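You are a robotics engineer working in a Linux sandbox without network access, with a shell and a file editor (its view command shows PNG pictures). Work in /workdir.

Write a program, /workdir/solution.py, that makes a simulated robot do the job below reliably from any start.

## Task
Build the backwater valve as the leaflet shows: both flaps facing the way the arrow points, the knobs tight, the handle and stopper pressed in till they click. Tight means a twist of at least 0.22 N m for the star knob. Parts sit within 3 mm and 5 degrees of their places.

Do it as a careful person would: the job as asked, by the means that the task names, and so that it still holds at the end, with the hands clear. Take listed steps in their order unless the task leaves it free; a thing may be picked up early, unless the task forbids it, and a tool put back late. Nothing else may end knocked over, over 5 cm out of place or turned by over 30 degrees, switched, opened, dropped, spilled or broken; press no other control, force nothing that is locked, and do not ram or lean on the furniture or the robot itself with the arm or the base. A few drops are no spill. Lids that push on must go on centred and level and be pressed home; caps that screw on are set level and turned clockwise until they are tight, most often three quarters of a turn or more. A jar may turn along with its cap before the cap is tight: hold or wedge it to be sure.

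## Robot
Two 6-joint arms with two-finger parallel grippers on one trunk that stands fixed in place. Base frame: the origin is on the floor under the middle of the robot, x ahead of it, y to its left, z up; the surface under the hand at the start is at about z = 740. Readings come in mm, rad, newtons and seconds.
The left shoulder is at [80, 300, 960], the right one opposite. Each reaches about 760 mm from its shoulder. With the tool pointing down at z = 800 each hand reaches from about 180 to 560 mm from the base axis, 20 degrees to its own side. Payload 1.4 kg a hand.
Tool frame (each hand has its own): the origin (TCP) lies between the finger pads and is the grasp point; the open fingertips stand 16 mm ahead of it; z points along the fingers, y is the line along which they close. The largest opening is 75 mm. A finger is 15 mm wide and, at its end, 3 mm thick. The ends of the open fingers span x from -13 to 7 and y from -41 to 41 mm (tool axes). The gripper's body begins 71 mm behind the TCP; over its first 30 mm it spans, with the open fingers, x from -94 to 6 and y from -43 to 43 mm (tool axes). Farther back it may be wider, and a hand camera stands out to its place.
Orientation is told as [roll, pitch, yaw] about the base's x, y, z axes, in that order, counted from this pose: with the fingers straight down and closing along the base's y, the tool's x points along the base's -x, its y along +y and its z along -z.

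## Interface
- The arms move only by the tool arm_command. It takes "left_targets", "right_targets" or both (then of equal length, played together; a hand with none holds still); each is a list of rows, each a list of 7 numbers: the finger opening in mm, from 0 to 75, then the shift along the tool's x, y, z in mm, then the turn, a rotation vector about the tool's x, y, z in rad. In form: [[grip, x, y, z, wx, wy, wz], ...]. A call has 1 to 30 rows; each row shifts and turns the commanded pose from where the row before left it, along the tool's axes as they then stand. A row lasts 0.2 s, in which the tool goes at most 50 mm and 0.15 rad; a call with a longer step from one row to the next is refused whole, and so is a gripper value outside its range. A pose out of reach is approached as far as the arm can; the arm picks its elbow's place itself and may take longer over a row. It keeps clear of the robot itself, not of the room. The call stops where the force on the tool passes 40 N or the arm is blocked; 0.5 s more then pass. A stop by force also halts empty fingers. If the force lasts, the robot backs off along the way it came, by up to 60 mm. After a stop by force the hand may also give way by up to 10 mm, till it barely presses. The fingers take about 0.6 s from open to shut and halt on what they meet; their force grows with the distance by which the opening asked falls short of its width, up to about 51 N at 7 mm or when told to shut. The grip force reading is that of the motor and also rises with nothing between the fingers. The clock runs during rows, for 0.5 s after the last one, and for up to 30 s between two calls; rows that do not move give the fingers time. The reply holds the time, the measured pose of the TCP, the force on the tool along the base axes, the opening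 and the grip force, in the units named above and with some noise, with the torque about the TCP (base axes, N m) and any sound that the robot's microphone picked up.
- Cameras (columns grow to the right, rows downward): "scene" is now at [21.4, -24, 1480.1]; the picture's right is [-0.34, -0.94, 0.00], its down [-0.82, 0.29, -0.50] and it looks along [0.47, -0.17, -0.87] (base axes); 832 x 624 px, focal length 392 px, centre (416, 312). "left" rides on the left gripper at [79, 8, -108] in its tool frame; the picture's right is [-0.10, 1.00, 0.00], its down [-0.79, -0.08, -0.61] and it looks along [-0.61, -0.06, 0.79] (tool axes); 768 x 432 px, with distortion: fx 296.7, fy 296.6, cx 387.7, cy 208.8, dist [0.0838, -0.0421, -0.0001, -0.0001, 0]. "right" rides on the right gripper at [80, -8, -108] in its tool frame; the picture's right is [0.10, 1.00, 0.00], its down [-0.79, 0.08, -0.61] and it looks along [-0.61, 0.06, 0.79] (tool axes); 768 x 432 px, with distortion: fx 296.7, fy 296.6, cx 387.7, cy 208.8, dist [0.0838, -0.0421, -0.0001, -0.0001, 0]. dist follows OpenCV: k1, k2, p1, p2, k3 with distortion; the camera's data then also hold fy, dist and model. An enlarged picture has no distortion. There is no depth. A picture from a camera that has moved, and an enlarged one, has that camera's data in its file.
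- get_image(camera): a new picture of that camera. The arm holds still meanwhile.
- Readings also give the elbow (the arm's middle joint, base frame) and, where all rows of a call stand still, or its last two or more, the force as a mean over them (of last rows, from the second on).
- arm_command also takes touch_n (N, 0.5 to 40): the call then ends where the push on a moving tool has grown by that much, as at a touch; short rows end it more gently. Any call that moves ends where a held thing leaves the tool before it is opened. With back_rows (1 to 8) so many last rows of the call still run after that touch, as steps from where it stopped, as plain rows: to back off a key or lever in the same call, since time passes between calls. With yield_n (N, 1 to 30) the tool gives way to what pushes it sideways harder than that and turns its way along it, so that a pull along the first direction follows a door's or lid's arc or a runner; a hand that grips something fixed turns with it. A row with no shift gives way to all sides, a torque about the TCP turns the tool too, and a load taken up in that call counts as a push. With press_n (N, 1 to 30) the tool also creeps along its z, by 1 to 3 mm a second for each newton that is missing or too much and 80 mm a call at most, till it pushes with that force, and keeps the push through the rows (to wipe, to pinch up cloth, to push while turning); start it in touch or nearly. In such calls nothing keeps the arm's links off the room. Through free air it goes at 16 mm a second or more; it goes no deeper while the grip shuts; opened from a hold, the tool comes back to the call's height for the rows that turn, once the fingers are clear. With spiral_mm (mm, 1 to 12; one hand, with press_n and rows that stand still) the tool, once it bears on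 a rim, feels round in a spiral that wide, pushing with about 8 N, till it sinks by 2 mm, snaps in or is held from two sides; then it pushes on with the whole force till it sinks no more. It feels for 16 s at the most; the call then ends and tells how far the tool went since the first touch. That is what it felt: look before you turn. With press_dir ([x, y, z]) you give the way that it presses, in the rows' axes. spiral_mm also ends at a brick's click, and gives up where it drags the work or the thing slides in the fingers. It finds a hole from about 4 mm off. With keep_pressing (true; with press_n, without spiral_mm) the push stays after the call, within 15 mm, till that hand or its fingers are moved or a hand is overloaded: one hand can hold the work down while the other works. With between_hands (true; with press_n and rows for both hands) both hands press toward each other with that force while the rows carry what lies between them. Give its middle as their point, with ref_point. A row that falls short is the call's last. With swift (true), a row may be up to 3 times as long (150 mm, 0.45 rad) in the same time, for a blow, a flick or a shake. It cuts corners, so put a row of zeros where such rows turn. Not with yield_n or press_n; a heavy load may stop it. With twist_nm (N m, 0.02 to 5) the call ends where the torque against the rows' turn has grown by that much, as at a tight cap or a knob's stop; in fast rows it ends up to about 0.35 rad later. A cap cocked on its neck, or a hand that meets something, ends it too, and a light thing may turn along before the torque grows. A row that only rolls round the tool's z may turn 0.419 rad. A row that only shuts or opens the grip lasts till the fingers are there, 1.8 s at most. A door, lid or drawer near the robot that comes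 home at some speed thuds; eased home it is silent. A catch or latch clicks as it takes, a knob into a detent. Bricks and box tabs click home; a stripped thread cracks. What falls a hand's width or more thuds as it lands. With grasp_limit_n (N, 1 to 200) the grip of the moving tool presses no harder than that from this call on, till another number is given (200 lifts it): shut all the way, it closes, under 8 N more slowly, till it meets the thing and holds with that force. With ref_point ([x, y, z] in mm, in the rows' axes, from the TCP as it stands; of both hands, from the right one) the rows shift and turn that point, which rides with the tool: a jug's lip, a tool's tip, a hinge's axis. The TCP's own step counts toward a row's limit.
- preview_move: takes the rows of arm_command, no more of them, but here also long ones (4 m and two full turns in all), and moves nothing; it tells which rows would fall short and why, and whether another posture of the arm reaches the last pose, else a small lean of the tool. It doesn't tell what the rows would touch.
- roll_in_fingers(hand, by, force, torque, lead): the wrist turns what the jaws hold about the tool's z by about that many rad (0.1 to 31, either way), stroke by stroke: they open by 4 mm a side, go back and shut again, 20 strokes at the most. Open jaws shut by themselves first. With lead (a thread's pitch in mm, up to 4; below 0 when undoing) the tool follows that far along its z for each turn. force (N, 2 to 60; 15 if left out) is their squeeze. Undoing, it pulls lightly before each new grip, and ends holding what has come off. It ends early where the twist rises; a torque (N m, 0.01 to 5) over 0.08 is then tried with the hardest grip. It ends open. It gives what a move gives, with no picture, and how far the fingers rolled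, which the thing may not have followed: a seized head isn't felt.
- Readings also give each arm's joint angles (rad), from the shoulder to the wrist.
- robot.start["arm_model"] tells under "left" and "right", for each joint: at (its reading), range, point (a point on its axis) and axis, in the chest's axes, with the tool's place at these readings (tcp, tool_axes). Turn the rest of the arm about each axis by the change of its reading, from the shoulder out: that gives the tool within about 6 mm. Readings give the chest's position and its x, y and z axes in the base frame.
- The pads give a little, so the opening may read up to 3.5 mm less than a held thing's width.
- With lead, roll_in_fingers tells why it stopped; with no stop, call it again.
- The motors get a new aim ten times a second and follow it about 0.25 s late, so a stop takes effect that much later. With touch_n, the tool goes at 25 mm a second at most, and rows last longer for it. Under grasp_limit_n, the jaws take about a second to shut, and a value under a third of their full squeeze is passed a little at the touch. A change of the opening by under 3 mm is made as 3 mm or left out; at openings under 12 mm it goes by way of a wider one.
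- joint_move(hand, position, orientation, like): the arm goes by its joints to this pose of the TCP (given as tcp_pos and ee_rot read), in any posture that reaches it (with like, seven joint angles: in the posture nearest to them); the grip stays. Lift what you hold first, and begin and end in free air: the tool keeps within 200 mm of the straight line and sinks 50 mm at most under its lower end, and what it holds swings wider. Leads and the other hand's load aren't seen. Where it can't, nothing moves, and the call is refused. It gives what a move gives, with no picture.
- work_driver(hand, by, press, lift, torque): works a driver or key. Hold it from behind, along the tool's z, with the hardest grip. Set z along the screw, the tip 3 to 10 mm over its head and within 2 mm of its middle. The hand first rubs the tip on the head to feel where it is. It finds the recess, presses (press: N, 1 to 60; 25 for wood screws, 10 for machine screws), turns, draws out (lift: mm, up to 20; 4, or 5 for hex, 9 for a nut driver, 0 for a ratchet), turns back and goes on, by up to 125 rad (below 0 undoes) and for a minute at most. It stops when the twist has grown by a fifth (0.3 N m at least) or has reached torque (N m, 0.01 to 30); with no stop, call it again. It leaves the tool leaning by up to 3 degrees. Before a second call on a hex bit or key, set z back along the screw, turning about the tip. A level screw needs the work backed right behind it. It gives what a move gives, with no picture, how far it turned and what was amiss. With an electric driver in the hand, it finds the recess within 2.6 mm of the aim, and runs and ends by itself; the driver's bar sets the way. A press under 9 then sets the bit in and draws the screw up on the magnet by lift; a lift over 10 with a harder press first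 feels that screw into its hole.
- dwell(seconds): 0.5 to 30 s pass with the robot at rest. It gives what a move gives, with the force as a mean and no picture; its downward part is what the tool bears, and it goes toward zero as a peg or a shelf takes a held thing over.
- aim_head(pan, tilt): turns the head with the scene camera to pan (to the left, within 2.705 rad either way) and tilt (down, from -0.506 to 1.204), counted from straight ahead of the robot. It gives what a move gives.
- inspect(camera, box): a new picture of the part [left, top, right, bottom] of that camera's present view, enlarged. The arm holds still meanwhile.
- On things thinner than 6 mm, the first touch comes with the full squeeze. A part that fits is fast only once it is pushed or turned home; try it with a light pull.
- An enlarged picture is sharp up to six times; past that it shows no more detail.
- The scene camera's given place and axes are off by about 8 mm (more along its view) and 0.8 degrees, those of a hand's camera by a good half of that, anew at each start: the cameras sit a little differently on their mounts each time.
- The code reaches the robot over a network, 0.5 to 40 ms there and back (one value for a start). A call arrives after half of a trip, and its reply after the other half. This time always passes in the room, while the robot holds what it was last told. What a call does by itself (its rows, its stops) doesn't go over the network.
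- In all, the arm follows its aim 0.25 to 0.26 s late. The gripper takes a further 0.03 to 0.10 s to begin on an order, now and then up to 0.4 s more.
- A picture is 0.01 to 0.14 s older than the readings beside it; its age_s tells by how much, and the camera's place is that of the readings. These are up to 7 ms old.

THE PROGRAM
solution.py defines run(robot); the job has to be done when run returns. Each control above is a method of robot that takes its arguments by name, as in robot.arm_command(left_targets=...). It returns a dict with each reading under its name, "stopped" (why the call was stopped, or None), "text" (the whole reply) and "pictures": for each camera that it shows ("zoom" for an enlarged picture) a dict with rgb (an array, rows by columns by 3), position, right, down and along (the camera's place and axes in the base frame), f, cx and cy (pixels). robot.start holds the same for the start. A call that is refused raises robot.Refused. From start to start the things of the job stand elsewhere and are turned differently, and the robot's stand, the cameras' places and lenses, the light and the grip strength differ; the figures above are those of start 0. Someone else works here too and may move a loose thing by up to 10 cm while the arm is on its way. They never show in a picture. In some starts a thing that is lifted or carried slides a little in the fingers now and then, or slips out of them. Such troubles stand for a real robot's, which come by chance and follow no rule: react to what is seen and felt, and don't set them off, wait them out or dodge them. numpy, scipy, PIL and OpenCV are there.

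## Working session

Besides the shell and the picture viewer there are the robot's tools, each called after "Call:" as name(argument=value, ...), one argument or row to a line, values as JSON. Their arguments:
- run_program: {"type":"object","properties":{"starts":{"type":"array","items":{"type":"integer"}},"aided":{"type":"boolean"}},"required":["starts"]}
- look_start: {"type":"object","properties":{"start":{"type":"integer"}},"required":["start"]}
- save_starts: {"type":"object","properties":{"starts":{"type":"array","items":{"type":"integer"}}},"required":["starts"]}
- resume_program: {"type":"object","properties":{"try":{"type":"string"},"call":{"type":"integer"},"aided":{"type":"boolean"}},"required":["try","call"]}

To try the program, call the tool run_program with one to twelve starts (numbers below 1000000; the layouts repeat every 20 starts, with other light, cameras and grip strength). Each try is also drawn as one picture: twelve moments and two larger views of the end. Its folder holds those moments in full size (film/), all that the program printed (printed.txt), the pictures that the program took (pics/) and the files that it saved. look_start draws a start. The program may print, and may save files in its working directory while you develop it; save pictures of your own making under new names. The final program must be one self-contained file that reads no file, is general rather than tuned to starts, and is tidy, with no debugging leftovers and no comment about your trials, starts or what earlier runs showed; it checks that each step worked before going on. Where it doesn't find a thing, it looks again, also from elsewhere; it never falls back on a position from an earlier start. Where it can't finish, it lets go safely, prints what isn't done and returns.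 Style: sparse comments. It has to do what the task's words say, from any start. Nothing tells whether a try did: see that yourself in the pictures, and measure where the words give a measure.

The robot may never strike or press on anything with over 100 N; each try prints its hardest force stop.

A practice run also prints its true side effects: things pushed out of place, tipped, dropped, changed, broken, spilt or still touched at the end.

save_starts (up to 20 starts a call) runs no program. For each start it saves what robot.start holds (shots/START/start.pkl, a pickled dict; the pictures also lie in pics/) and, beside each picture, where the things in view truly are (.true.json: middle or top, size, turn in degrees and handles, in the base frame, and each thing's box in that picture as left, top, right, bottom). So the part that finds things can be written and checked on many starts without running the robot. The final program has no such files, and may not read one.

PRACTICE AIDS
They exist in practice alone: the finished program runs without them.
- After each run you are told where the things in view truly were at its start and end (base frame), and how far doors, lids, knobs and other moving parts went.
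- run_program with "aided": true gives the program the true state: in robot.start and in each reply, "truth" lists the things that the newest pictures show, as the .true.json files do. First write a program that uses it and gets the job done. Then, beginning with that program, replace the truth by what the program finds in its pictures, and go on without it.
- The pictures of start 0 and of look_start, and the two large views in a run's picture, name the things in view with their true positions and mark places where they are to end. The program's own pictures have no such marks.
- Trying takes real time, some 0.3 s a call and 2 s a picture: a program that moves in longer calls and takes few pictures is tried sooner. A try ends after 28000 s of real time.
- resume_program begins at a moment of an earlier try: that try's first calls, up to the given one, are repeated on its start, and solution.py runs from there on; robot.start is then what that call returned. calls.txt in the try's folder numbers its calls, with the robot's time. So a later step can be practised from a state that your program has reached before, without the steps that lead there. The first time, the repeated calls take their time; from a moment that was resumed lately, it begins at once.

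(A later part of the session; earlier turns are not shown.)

View /workdir/tmp/a.jpg

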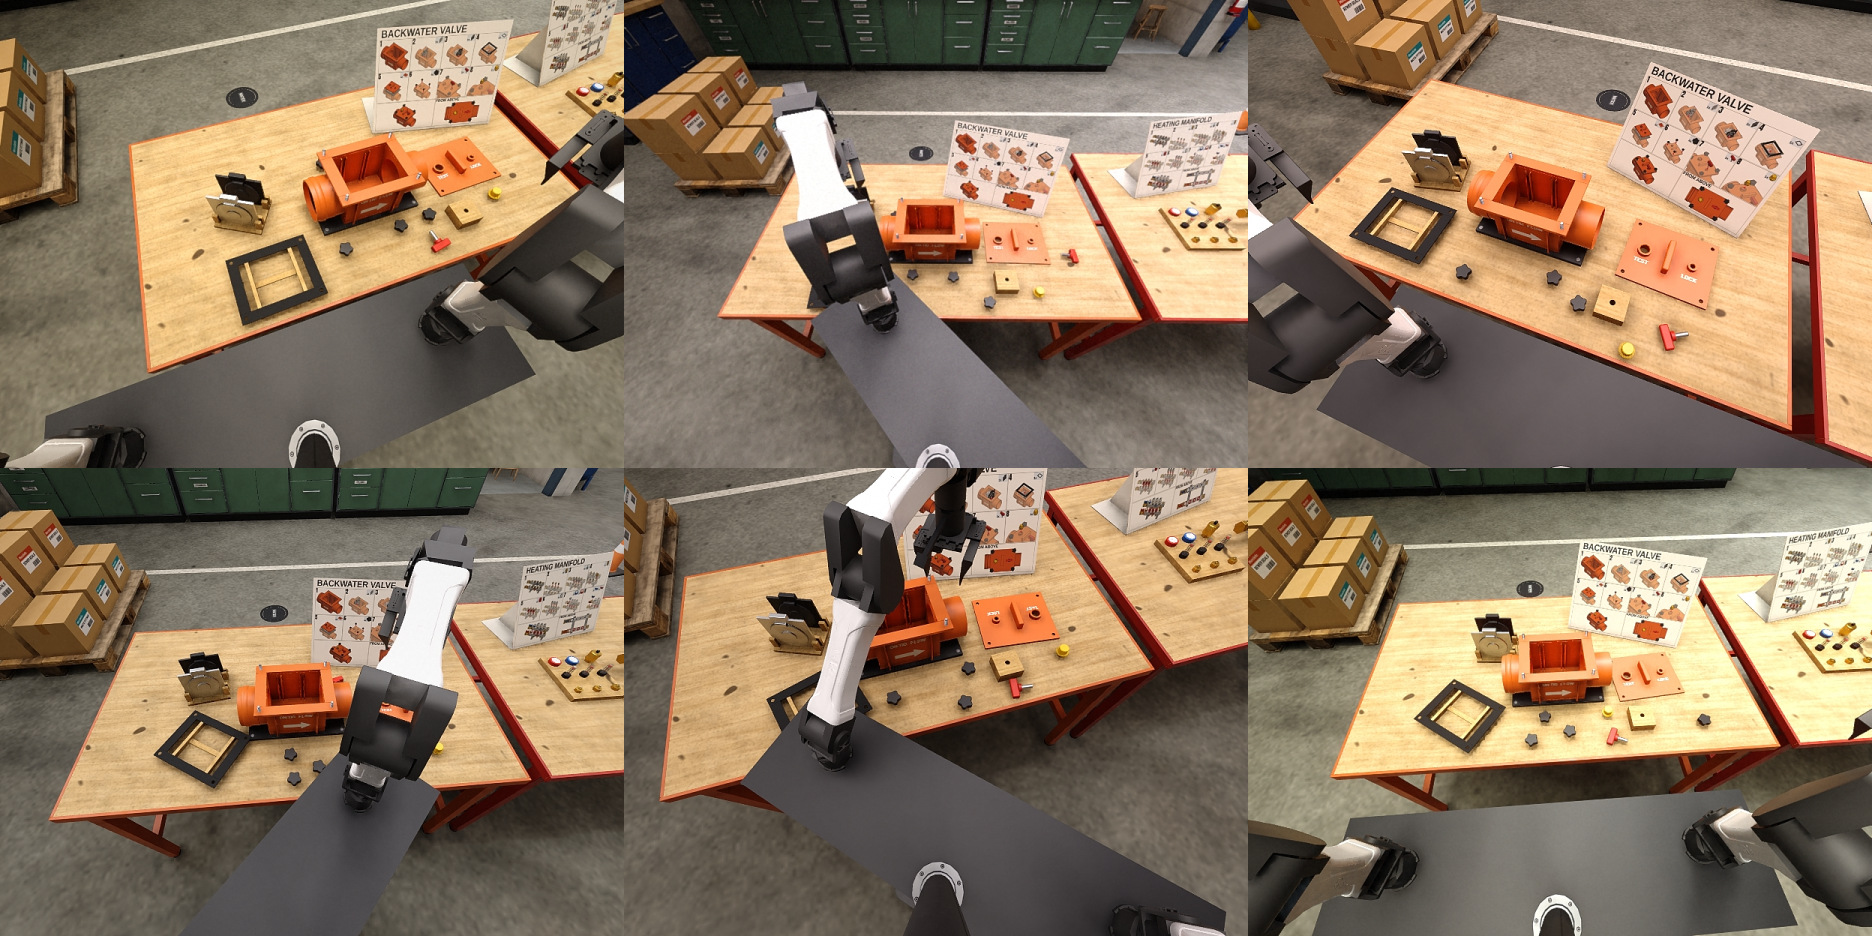

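```bash
cd /workdir && wc -l src/*.py && cat build.sh
```

```text
  187 src/act.py
  332 src/arm.py
   71 src/cal.py
  109 src/dev.py
   53 src/dev0.py
  176 src/geo.py
   51 src/hand.py
  105 src/parts.py
  246 src/plan.py
  346 src/vis.py
 1676 total
#!/bin/bash
# build.sh "mods" [extra file]
cd /workdir; : > solution.py
for m in $1; do cat src/$m.py >> solution.py; done
[ -n "$2" ] && cat $2 >> solution.py
python3 -m py_compile solution.py && wc -l solution.py
```

```bash
cd /workdir && cat src/geo.py src/vis.py
```

```text
import collections
import copy
import functools
import itertools
import math

import cv2
import numpy as np
from scipy import ndimage
from scipy.spatial import ConvexHull
from scipy.spatial.transform import Rotation

# ---------------------------------------------------------------- geometry (mm, rad)

UP = np.array([0.0, 0.0, 1.0])
DOWN_POSE = np.diag([-1.0, 1.0, -1.0])
rad, deg = math.radians, math.degrees


def vec(*a):
    return np.array(a, float)


def unit(v):
    return v / max(np.linalg.norm(v), 1e-12)


def wrap(a, period=2 * math.pi):
    return (a + period / 2) % period - period / 2


def rot(w):
    return cv2.Rodrigues(np.asarray(w, float).reshape(3, 1))[0]


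def rotvec(R):
    return Rotation.from_matrix(np.array(R[:3, :3])).as_rotvec()


def rx(a):
    c, s = math.cos(a), math.sin(a)
    return np.array([[1, 0, 0], [0, c, -s], [0, s, c]])


def ry(a):
    c, s = math.cos(a), math.sin(a)
    return np.array([[c, 0, s], [0, 1, 0], [-s, 0, c]])


def rz(a):
    c, s = math.cos(a), math.sin(a)
    return np.array([[c, -s, 0], [s, c, 0], [0, 0, 1]])


def pose(p=(0, 0, 0), R=None):
    T = np.eye(4)
    T[:3, 3] = p
    if R is not None:
        T[:3, :3] = R
    return T


def inv(T):
    return pose(-T[:3, :3].T @ T[:3, 3], T[:3, :3].T)


def apply(T, P):
    return np.asarray(P, float) @ T[:3, :3].T + T[:3, 3]


def shifted(T, d):
    T = T.copy()
    T[..., :3, 3] += d
    return T


def turned(T, R, about):
    return pose(about + R @ (T[:3, 3] - about), R @ T[:3, :3])


def twisted(T, x, centre):
    return shifted(turned(T, rot(x[3:]), centre), x[:3])


def twist_between(A, B, centre):
    """The x with which twisted(A, x, centre) is B."""
    D = B @ inv(A)
    return np.r_[apply(D, centre) - centre, rotvec(D)]


def yaw_of(T):
    return math.atan2(T[1, 0], T[0, 0])


def tilt_of(T):
    return math.acos(min(1.0, max(-1.0, T[2, 2])))


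def gap(A, B):
    return np.linalg.norm(A[:3, 3] - B[:3, 3]), np.linalg.norm(rotvec(A[:3, :3].T @ B[:3, :3]))


def blend(A, B, s):
    return pose(A[:3, 3] + s * (B[:3, 3] - A[:3, 3]), A[:3, :3] @ rot(s * rotvec(A[:3, :3].T @ B[:3, :3])))


def tool_axes(yaw, lean=0.0, side=0.0):
    """Fingers down, leaning forward by lean and to the left by side, then turned by yaw."""
    return rz(yaw) @ ry(-lean) @ rx(side) @ DOWN_POSE


# ---------------------------------------------------------------- arm kinematics

UPPER, FORE, WRIST, FORE_BEND = 264.0, 252.25, 74.0, 0.2402
WRIST_IN_TOOL = vec(-44.0, 0.0, -166.3)


class Kinematics:
    """Joints: heading, shoulder, elbow, wrist pitch, wrist yaw (0 straight), roll; signs as on the right arm."""

    def __init__(self, start, hand):
        model = start["arm_model"][hand]
        points = np.array(model["point"])
        self.base = vec(points[0, 0], points[0, 1], points[1, 2] + start["chest position"][2])
        self.offset = float(np.linalg.norm(points[1, :2] - points[0, :2]))
        self.sign = 1.0 if hand == "right" else -1.0
        limits = np.array(model["range"])
        ends = np.array([self.from_reading(limits[:, k]) for k in (0, 1)])
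        self.low, self.high = ends.min(0), ends.max(0)
        self.low[2] = FORE_BEND

    def from_reading(self, a):
        s = self.sign
        return vec(s * a[0], a[1], a[3], a[4], s * (a[5] - math.pi / 2), s * a[6])

    def margin(self, q):
        return np.minimum(q - self.low, self.high - q).min(-1)

    def chain(self, q):
        """Shoulder, elbow, wrist pitch and wrist points, and the tool's pose."""
        H = rz(q[0])
        pts = [self.base + H[:, 0] * self.offset]
        for length, a in ((UPPER, q[1]), (FORE, q[1] + q[2] - FORE_BEND), (WRIST, q[1] + q[2] + q[3])):
            pts.append(pts[-1] + H @ vec(math.sin(a), 0, math.cos(a)) * length)
        R = H @ ry(q[1] + q[2] + q[3]) @ rx(q[4]) @ rz(q[5])
        return np.array(pts), pose(pts[-1] - R @ WRIST_IN_TOOL, R)

    def forward(self, q):
        return self.chain(q)[1]

    def solve(self, T):
        """Joints for tool poses, and how far (rad) they stay from their limits; below 0 when out of reach."""
        R = T[..., :3, :3]
        x, y, z = np.moveaxis(T[..., :3, 3] + R @ WRIST_IN_TOOL - self.base, -1, 0)
        heading = np.arctan2(y, x)
        c, s = np.cos(heading), np.sin(heading)
        across = c[..., None] * R[..., 1, :] - s[..., None] * R[..., 0, :]
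        pitch = np.arctan2(c * R[..., 0, 2] + s * R[..., 1, 2], R[..., 2, 2]) % (2 * math.pi)
        r, z = np.hypot(x, y) - self.offset - WRIST * np.sin(pitch), z - WRIST * np.cos(pitch)
        d = np.hypot(r, z)
        bend = np.arccos(np.clip((d * d - UPPER ** 2 - FORE ** 2) / (2 * UPPER * FORE), -1, 1))
        shoulder = np.arctan2(r, z) - np.arctan2(FORE * np.sin(bend), UPPER + FORE * np.cos(bend))
        q = np.stack([heading, shoulder, bend + FORE_BEND, wrap(pitch - shoulder - bend - FORE_BEND),
                      -np.arcsin(np.clip(across[..., 2], -1, 1)), np.arctan2(across[..., 0], across[..., 1])], -1)
        return q, np.where(d > UPPER + FORE, (UPPER + FORE - d) / 100, self.margin(q))

    def load(self, q):
        """Rough torques (N m) that the arm's own weight puts on its joints."""
        pts, T = self.chain(q)
        at = np.array([*(pts[:-1] + pts[1:]) / 2, pts[3], apply(T, (-40, 0, -100))])
        weight = vec(13.7, 9.8, 4.4, 3.9, 6.9) / 1000
        carried, moment = np.cumsum(weight[::-1])[::-1], np.cumsum((at * weight[:, None])[::-1], 0)[::-1]
        arm = moment - pts[[0, 1, 2, 3, 3]] * carried[:, None]
        across = vec(-math.sin(q[0]), math.cos(q[0]), 0)
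        axes = np.array([across, across, across, T[:3, :3] @ rz(-q[5])[:, 0], T[:3, 2]])
        return np.r_[0.0, axes[:, 1] * arm[:, 0] - axes[:, 0] * arm[:, 1]]


# ---------------------------------------------------------------- shapes

class Shape:
    """A thing as convex solids (for sight lines and clearance) and the edges that a camera can see on it."""

    def __init__(self):
        self.solids, self.corners, self.lines, self.tubes = [], [], [], []

    def hull(self, points, frame=None):
        p = np.asarray(points, float) if frame is None else apply(frame, points)
        self.solids.append(np.unique(ConvexHull(p).equations.round(6), axis=0))
        self.corners.append(p)
        return self

    def solid(self, outline, z0, z1, frame=None):
        return self.hull([(x, y, z) for x, y in outline for z in (z0, z1)], frame)

    def path(self, points, frame=None, closed=False):
        p = np.asarray(points, float) if frame is None else apply(frame, points)
        self.lines += list(zip(p, np.roll(p, -1, 0)))[:len(p) - (not closed)]
        return self

    def loop(self, outline, z, frame=None):
        return self.path(np.c_[outline, np.full(len(outline), z)], frame, True)

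    def box(self, x0, x1, y0, y1, z0, z1, edges=True):
        o = rectangle(x0, x1, y0, y1)
        if edges:
            self.loop(o, z0).loop(o, z1)
            for x, y in o:
                self.path([(x, y, z0), (x, y, z1)])
        return self.solid(o, z0, z1)

    def ring(self, x, y, r, z, frame=None):
        return self.loop(circle(x, y, r * 1.002, 40), z, frame)

    def drum(self, x, y, r, z0, z1, frame=None, rings=(0, 1), sides=True):
        for k in rings:
            self.ring(x, y, r, (z0, z1)[k], frame)
        if sides:
            ends = np.array([(x, y, z0), (x, y, z1)], float)
            self.tubes.append((*(ends if frame is None else apply(frame, ends)), r))
        return self.solid(circle(x, y, r, 12), z0, z1, frame)

    def add(self, other, T=np.eye(4), edges=True):
        self.solids += [s @ inv(T) for s in other.solids]
        self.corners += [apply(T, p) for p in other.corners]
        if edges:
            self.lines += [(apply(T, a), apply(T, b)) for a, b in other.lines]
            self.tubes += [(apply(T, a), apply(T, b), r) for a, b, r in other.tubes]
        return self

    def planes(self):
        return np.concatenate(self.solids), np.cumsum([0] + [len(s) for s in self.solids[:-1]])

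    def cloud(self):
        """Points about a centimetre apart all over the surface."""
        points = list(self.corners)
        for p in self.corners:
            for tri in p[ConvexHull(p).simplices]:
                n = int(np.linalg.norm(tri - np.roll(tri, 1, 0), axis=1).max() / 6) + 1
                points.append(np.array([(i, j, n - i - j) for i in range(n + 1) for j in range(n + 1 - i)]) @ tri / n)
        points, corners = np.concatenate(points), sum(map(len, self.corners))
        points = points[np.union1d(np.unique(np.floor(points / 12), axis=0, return_index=True)[1], range(corners))]
        return points[self.distance(points) > -1]

    def bounds(self):
        p = np.concatenate(self.corners)
        return p.min(0), p.max(0)

    def distance(self, P):
        planes, first = self.planes
        return np.maximum.reduceat(P @ planes[:, :3].T + planes[:, 3], first, axis=1).min(1)

    def clearance(self, P, radius=0.0, within=60.0):
        low, high = self.bounds
        near = np.maximum(low - P, P - high).max(1) < within + radius
        return min(within, (self.distance(P[near]) - (radius * np.ones(len(P)))[near]).min()) if near.any() else within

    def hides(self, P, eye, grow=-0.4):
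        hidden = np.zeros(len(P), bool)
        if not self.solids:
            return hidden
        low, high = self.bounds
        rays = P - eye
        near = (np.linalg.norm(np.cross(rays, (low + high) / 2 - eye), axis=1)
                < (np.linalg.norm(high - low) / 2 + 8) * np.linalg.norm(rays, axis=1))
        if near.any():
            planes, first = self.planes
            a = P[near] @ planes[:, :3].T + (planes[:, 3] - grow)
            slope = planes[:, :3] @ eye + (planes[:, 3] - grow) - a
            slope[np.abs(slope) < 1e-9] = 1e-9
            t = -a / slope
            enter = np.maximum.reduceat(np.where(slope < 0, t, 0.0), first, axis=1)
            leave = np.minimum.reduceat(np.where(slope > 0, t, 1.0), first, axis=1)
            hidden[near] = (np.maximum(enter, 0) < np.minimum(leave, 1)).any(1)
        return hidden

    def segments(self, eye):
        lines = list(self.lines)
        for a, b, r in self.tubes:
            axis = unit(b - a)
            v = eye - a - axis * ((eye - a) @ axis)
            c = r / np.linalg.norm(v)
            if c < 1:
                for s in (-1, 1):
                    o = r * (c * unit(v) + s * math.sqrt(1 - c * c) * np.cross(axis, unit(v)))
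                    lines.append((a + o, b + o))
        return np.array(lines)

    def samples(self, eye, step):
        """Points and directions along the edges seen from eye, step apart in angle."""
        L = self.segments(eye)
        D = L[:, 1] - L[:, 0]
        ray = L.mean(1) - eye
        total = np.r_[0, np.cumsum(np.linalg.norm(np.cross(D, ray), axis=1) / (ray * ray).sum(1) + 1e-9)]
        at = np.arange(step / 2, total[-1], max(step, total[-1] / 2500))
        k = np.searchsorted(total, at) - 1
        P = L[k, 0] + D[k] * ((at - total[k]) / (total[k + 1] - total[k]))[:, None]
        seen = ~self.hides(P, eye)
        return P[seen], (D / np.linalg.norm(D, axis=1)[:, None])[k][seen]


def rectangle(x0, x1, y0, y1):
    return np.array([(x0, y0), (x1, y0), (x1, y1), (x0, y1)], float)


def circle(x, y, r, n):
    a = np.arange(n) * 2 * math.pi / n
    return np.c_[x + r * np.cos(a), y + r * np.sin(a)]


# ---------------------------------------------------------------- pictures and edge fitting

def camera_pose(picture):
    u, _, vt = np.linalg.svd(np.c_[picture["right"], picture["down"], picture["along"]])
    return pose(picture["position"], u @ vt)


class View:
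    """A picture without distortion, the camera's pose, and what stands in the way."""

    def __init__(self, picture, T=None):
        self.T = camera_pose(picture) if T is None else T
        self.f, self.c = float(picture["f"]), vec(picture["cx"], picture["cy"]) - 0.5
        self.rgb = np.ascontiguousarray(picture["rgb"])
        self.size = vec(*self.rgb.shape[1::-1])
        if picture.get("dist") is not None:
            K = np.array([[self.f, 0, self.c[0]], [0, picture["fy"], self.c[1]], [0, 0, 1]])
            self.rgb = cv2.undistort(self.rgb, K, np.array(picture["dist"], float), None, K * [[1], [1], [1]])
            self.free = cv2.undistort(np.full(self.rgb.shape[:2], 255, np.uint8), K, np.array(picture["dist"], float)) > 250
        else:
            self.free = np.ones(self.rgb.shape[:2], bool)
        tone = np.log(cv2.GaussianBlur(self.rgb.astype(np.float32), (0, 0), 0.8) + 25.0)
        self.tone = (tone @ np.array([[0.5, 0.9, 0.5], [0.5, -0.9, 0.5], [0.3, 0, -1.0]])).astype(np.float32)
        self.blocks, self.maps = {}, {}

    def without(self, *names):
        view = copy.copy(self)
        view.blocks = {name: block for name, block in self.blocks.items() if name not in names}
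        return view

    def project(self, P):
        Q = apply(inv(self.T), P)
        return self.c + self.f * Q[..., :2] / np.maximum(Q[..., 2:], 1e-3)

    def ray(self, uv):
        uv = np.asarray(uv, float)
        return np.concatenate([(uv - self.c) / self.f, np.ones(uv.shape[:-1] + (1,))], -1) @ self.T[:3, :3].T

    def on_plane(self, uv, z):
        d = self.ray(uv)
        return self.T[:3, 3] + d * (z - self.T[2, 3]) / d[..., 2:]

    def inside(self, uv, border=3):
        return ((uv > border) & (uv < self.size - 1 - border)).all(-1)

    def sees(self, P):
        uv = self.project(P)
        ok = self.inside(uv) & (apply(inv(self.T), P)[:, 2] > 15)
        ok[ok] = self.free[uv[ok, 1].astype(int), uv[ok, 0].astype(int)]
        for shape, T, grow in self.blocks.values():
            ok[ok] = ~shape.hides(apply(inv(T), P[ok]), apply(inv(T), self.T[:3, 3]), grow)
        return ok

    def edges_of(self, shape, T, spacing=5.0):
        P, D = shape.samples(apply(inv(T), self.T[:3, 3]), spacing / self.f)
        W = apply(T, P)
        ok = self.sees(W)
        P, W, D = P[ok], W[ok], D[ok] @ T[:3, :3].T
        uv = self.project(W)
        along = self.project(W + 0.1 * D) - uv
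        along /= np.linalg.norm(along, axis=1)[:, None] + 1e-12
        return P, uv, along[:, ::-1] * (1, -1)

    def pixels(self, point, mm):
        return mm * self.f / np.linalg.norm(point - self.T[:3, 3])

    def doubt(self, W):
        """Variance (px) to give each edge point for the errors that neighbouring points share."""
        return len(W) / 30 * (0.1 + self.pixels(W.mean(0), 0.15) ** 2)

    def information(self, shape, T, centre):
        """What this view would tell about the shape's pose."""
        P, _, normal = self.edges_of(shape, T, 4.0)
        if len(P) < 12:
            return np.zeros((6, 6))
        J = jacobian(self, apply(T, P), normal, centre)
        return J.T @ J / (1 + self.doubt(apply(T, P)))

    def pick(self, image, uv):
        m = uv.astype(np.float32)
        return cv2.remap(image, m[..., 0], m[..., 1], cv2.INTER_LINEAR, borderMode=cv2.BORDER_REPLICATE)

    def nearness(self, radius):
        """For eight directions, at half size: how strong an edge of that direction lies within about radius pixels."""
        if not self.maps:
            gx, gy = (cv2.Sobel(self.tone, cv2.CV_32F, k, 1 - k, ksize=3) / 4 for k in (1, 0))
            c, s = (cv2.GaussianBlur(m.sum(2), (0, 0), 1.2) for m in (gx * gx - gy * gy, 2 * gx * gy))
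            size, angle = strength(1.2 * np.sqrt(np.hypot(c, s))), np.arctan2(s, c) / 2
            self.maps[0] = [cv2.dilate(size * (np.abs(wrap(angle - k * math.pi / 8, math.pi)) < 0.3), np.ones((2, 2)), anchor=(0, 0))[::2, ::2]
                            for k in range(8)]
        if radius not in self.maps:
            disc = cv2.getStructuringElement(cv2.MORPH_ELLIPSE, (radius // 3 * 2 + 1,) * 2)
            maps = [cv2.GaussianBlur(cv2.dilate(m, disc), (0, 0), radius / 4) for m in self.maps[0]]
            self.maps[radius] = np.array([m - 0.7 * cv2.GaussianBlur(m, (0, 0), 2 * radius) for m in maps])
        return self.maps[radius]

    def contrast(self, uv, normal, reach):
        """Colour change across each edge point, at whole pixel offsets from -reach to reach."""
        line = uv[:, None] + normal[:, None] * np.arange(-reach - 1, reach + 2)[None, :, None]
        side = (normal[:, ::-1] * (1, -1))[:, None]
        tone = sum(self.pick(self.tone, line + side * s) for s in (-1.5, 0, 1.5)) / 3
        return np.linalg.norm(tone[:, 2:] - tone[:, :-2], axis=2)


def strength(g):
    return g * g / (g * g + 0.1 ** 2)


def jacobian(view, W, normal, centre):
    R = view.T[:3, :3]
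    Q = (W - view.T[:3, 3]) @ R
    g = (np.c_[normal, -(normal * Q[:, :2]).sum(1) / Q[:, 2]] * (view.f / Q[:, 2:])) @ R.T
    return np.c_[g, np.cross(W - centre, g)]


class Fit:
    def __init__(self, T, support=0.0, count=0, info=np.zeros((6, 6)), centre=np.zeros(3)):
        self.T, self.support, self.count, self.info, self.centre = T, support, count, info, centre

    def spread(self):
        """Covariance (mm, rad) of the pose about its centre."""
        return np.linalg.inv(self.info + np.diag([1e-4] * 3 + [1.0] * 3))


def stiffness(sizes, R=np.eye(3)):
    """The information matrix for errors of these sizes along and about the axes R; a matrix stays as it is."""
    A, sizes = np.kron(np.eye(2), R), np.asarray(sizes, float)
    return sizes if sizes.ndim == 2 else A @ np.diag(1 / sizes ** 2) @ A.T


def fit_edges(shape, T, views, loose, reach=12, centre=None, prior=None, spacing=5.0):
    """Moves the shape till its edges lie on those in the views; loose is how far it may be off from the prior."""
    centre = T[:3, 3].copy() if centre is None else centre
    prior = T if prior is None else prior
    stiff, anchor = stiffness(loose), apply(inv(T), centre)
    for width in [r for r in (40, 28, 18, 12, 8, 5, 3) if r <= reach] + [3]:
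        found = []
        for view in views:
            P, uv, normal = view.edges_of(shape, T, spacing)
            if len(P):
                g = view.contrast(uv, normal, width + 1)
                a, b, c = g[:, :-2], g[:, 1:-1], g[:, 2:]
                score = np.where((b >= a) & (b > c), strength(b) * np.sqrt(b / (g.max(1, keepdims=True) + 1e-6)), 0)
                at = np.arange(-width, width + 1) + np.clip(0.5 * (a - c) / np.minimum(a - 2 * b + c, -1e-6), -0.5, 0.5)
                found.append((view, P, normal, (uv * normal).sum(1)[:, None] + at, score))
        if sum(len(f[1]) for f in found) < 12:
            return Fit(T)
        for sigma in width * vec(0.7, 0.5, 0.35, 0.25):
            centre = apply(T, anchor)
            info, pull, good = np.zeros((6, 6)), np.zeros(6), []
            for view, P, normal, at, score in found:
                W = apply(T, P)
                off = at - (view.project(W) * normal).sum(1)[:, None]
                like = score * np.exp(-0.5 * (off / sigma) ** 2)
                w = like / (like.sum(1, keepdims=True) + 0.1) / (4 * sigma * sigma + view.doubt(W))
                J = jacobian(view, W, normal, centre)
                info += J.T @ (J * w.sum(1)[:, None])
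                pull += J.T @ (w * off).sum(1)
                good.append((score * np.exp(-0.5 * (off / 1.5) ** 2)).max(1))
            T = twisted(T, np.linalg.solve(info + stiff, pull + stiff @ twist_between(T, prior, centre)), centre)
    good = np.concatenate(good)
    return Fit(T, float(good.mean()), len(good), info, centre)


def likely_poses(shape, T, view, stiff, centre, keep):
    """Twists of the shape, within what stiff allows, that bring its edges near those in the picture."""
    P, uv, normal = view.edges_of(shape, T, 5.0)
    if len(P) < 12:
        return []
    pick, rng = np.linspace(0, len(P) - 1, min(len(P), 160)).astype(int), np.random.default_rng(0)
    W, uv, normal = apply(T, P[pick]), uv[pick], normal[pick]
    Ju, Jv, J = (jacobian(view, W, n, centre) for n in (np.tile((1.0, 0), (len(W), 1)), np.tile((0, 1.0), (len(W), 1)), normal))
    kind = np.round(np.arctan2(normal[:, 1], normal[:, 0]) * 8 / math.pi).astype(int) % 8
    metric, spread = J.T @ J / len(J), np.linalg.inv(stiff)
    sizes = np.sqrt(np.abs(np.linalg.eigvals(spread @ metric)))
    radius = next((r for r in (2, 3, 4, 6, 8, 12) if np.prod(np.maximum(2.5 * sizes / r, 1)) < 500), 16)

    def scores(x):
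        maps = view.nearness(radius)
        u = np.clip((uv[:, 0] + x @ Ju.T) / 2 + 0.25, 0, maps.shape[2] - 1).astype(int)
        v = np.clip((uv[:, 1] + x @ Jv.T) / 2 + 0.25, 0, maps.shape[1] - 1).astype(int)
        return maps[kind, v, u].mean(-1) - 0.004 * ((x @ stiff) * x).sum(-1)

    def distinct(x, count):
        x, chosen = x[np.argsort(-scores(x))[:400]], []
        while len(x) and len(chosen) < count:
            chosen.append(x[0])
            x = x[(((x - x[0]) @ metric) * (x - x[0])).sum(1) > 1.5 * radius ** 2]
        return np.array(chosen)

    x = distinct(np.r_[np.zeros((1, 6)), 1.25 * rng.normal(size=(5000, 6)) @ np.linalg.cholesky(spread).T], 16)
    for radius in [r for r in (16, 12, 8, 6, 4, 3, 3, 2) if r <= radius]:
        near = x[:, None] + rng.normal(size=(len(x), 100, 6)) @ np.linalg.cholesky(np.linalg.inv(2 * stiff + 4 * metric / radius ** 2)).T
        near[:, 0] = x
        x = near[np.arange(len(x)), scores(near).argmax(1)]
    return distinct(x, keep)


def find_edges(shape, T, views, loose, centre=None, keep=3, spacing=5.0):
    """The best of the fits that begin at the likely poses in the first view."""
    centre, stiff = apply(T, sum(shape.bounds) / 2) if centre is None else centre, stiffness(loose)
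    fits = [fit_edges(shape, twisted(T, x, centre), views, stiff, 8, centre + x[:3], T, spacing)
            for x in likely_poses(shape, T, views[0], stiff, centre, keep)]

    def merit(fit):
        x = twist_between(T, fit.T, centre)
        return fit.support - 0.004 * x @ stiff @ x

    return max(fits, key=merit, default=Fit(T, centre=centre))
```

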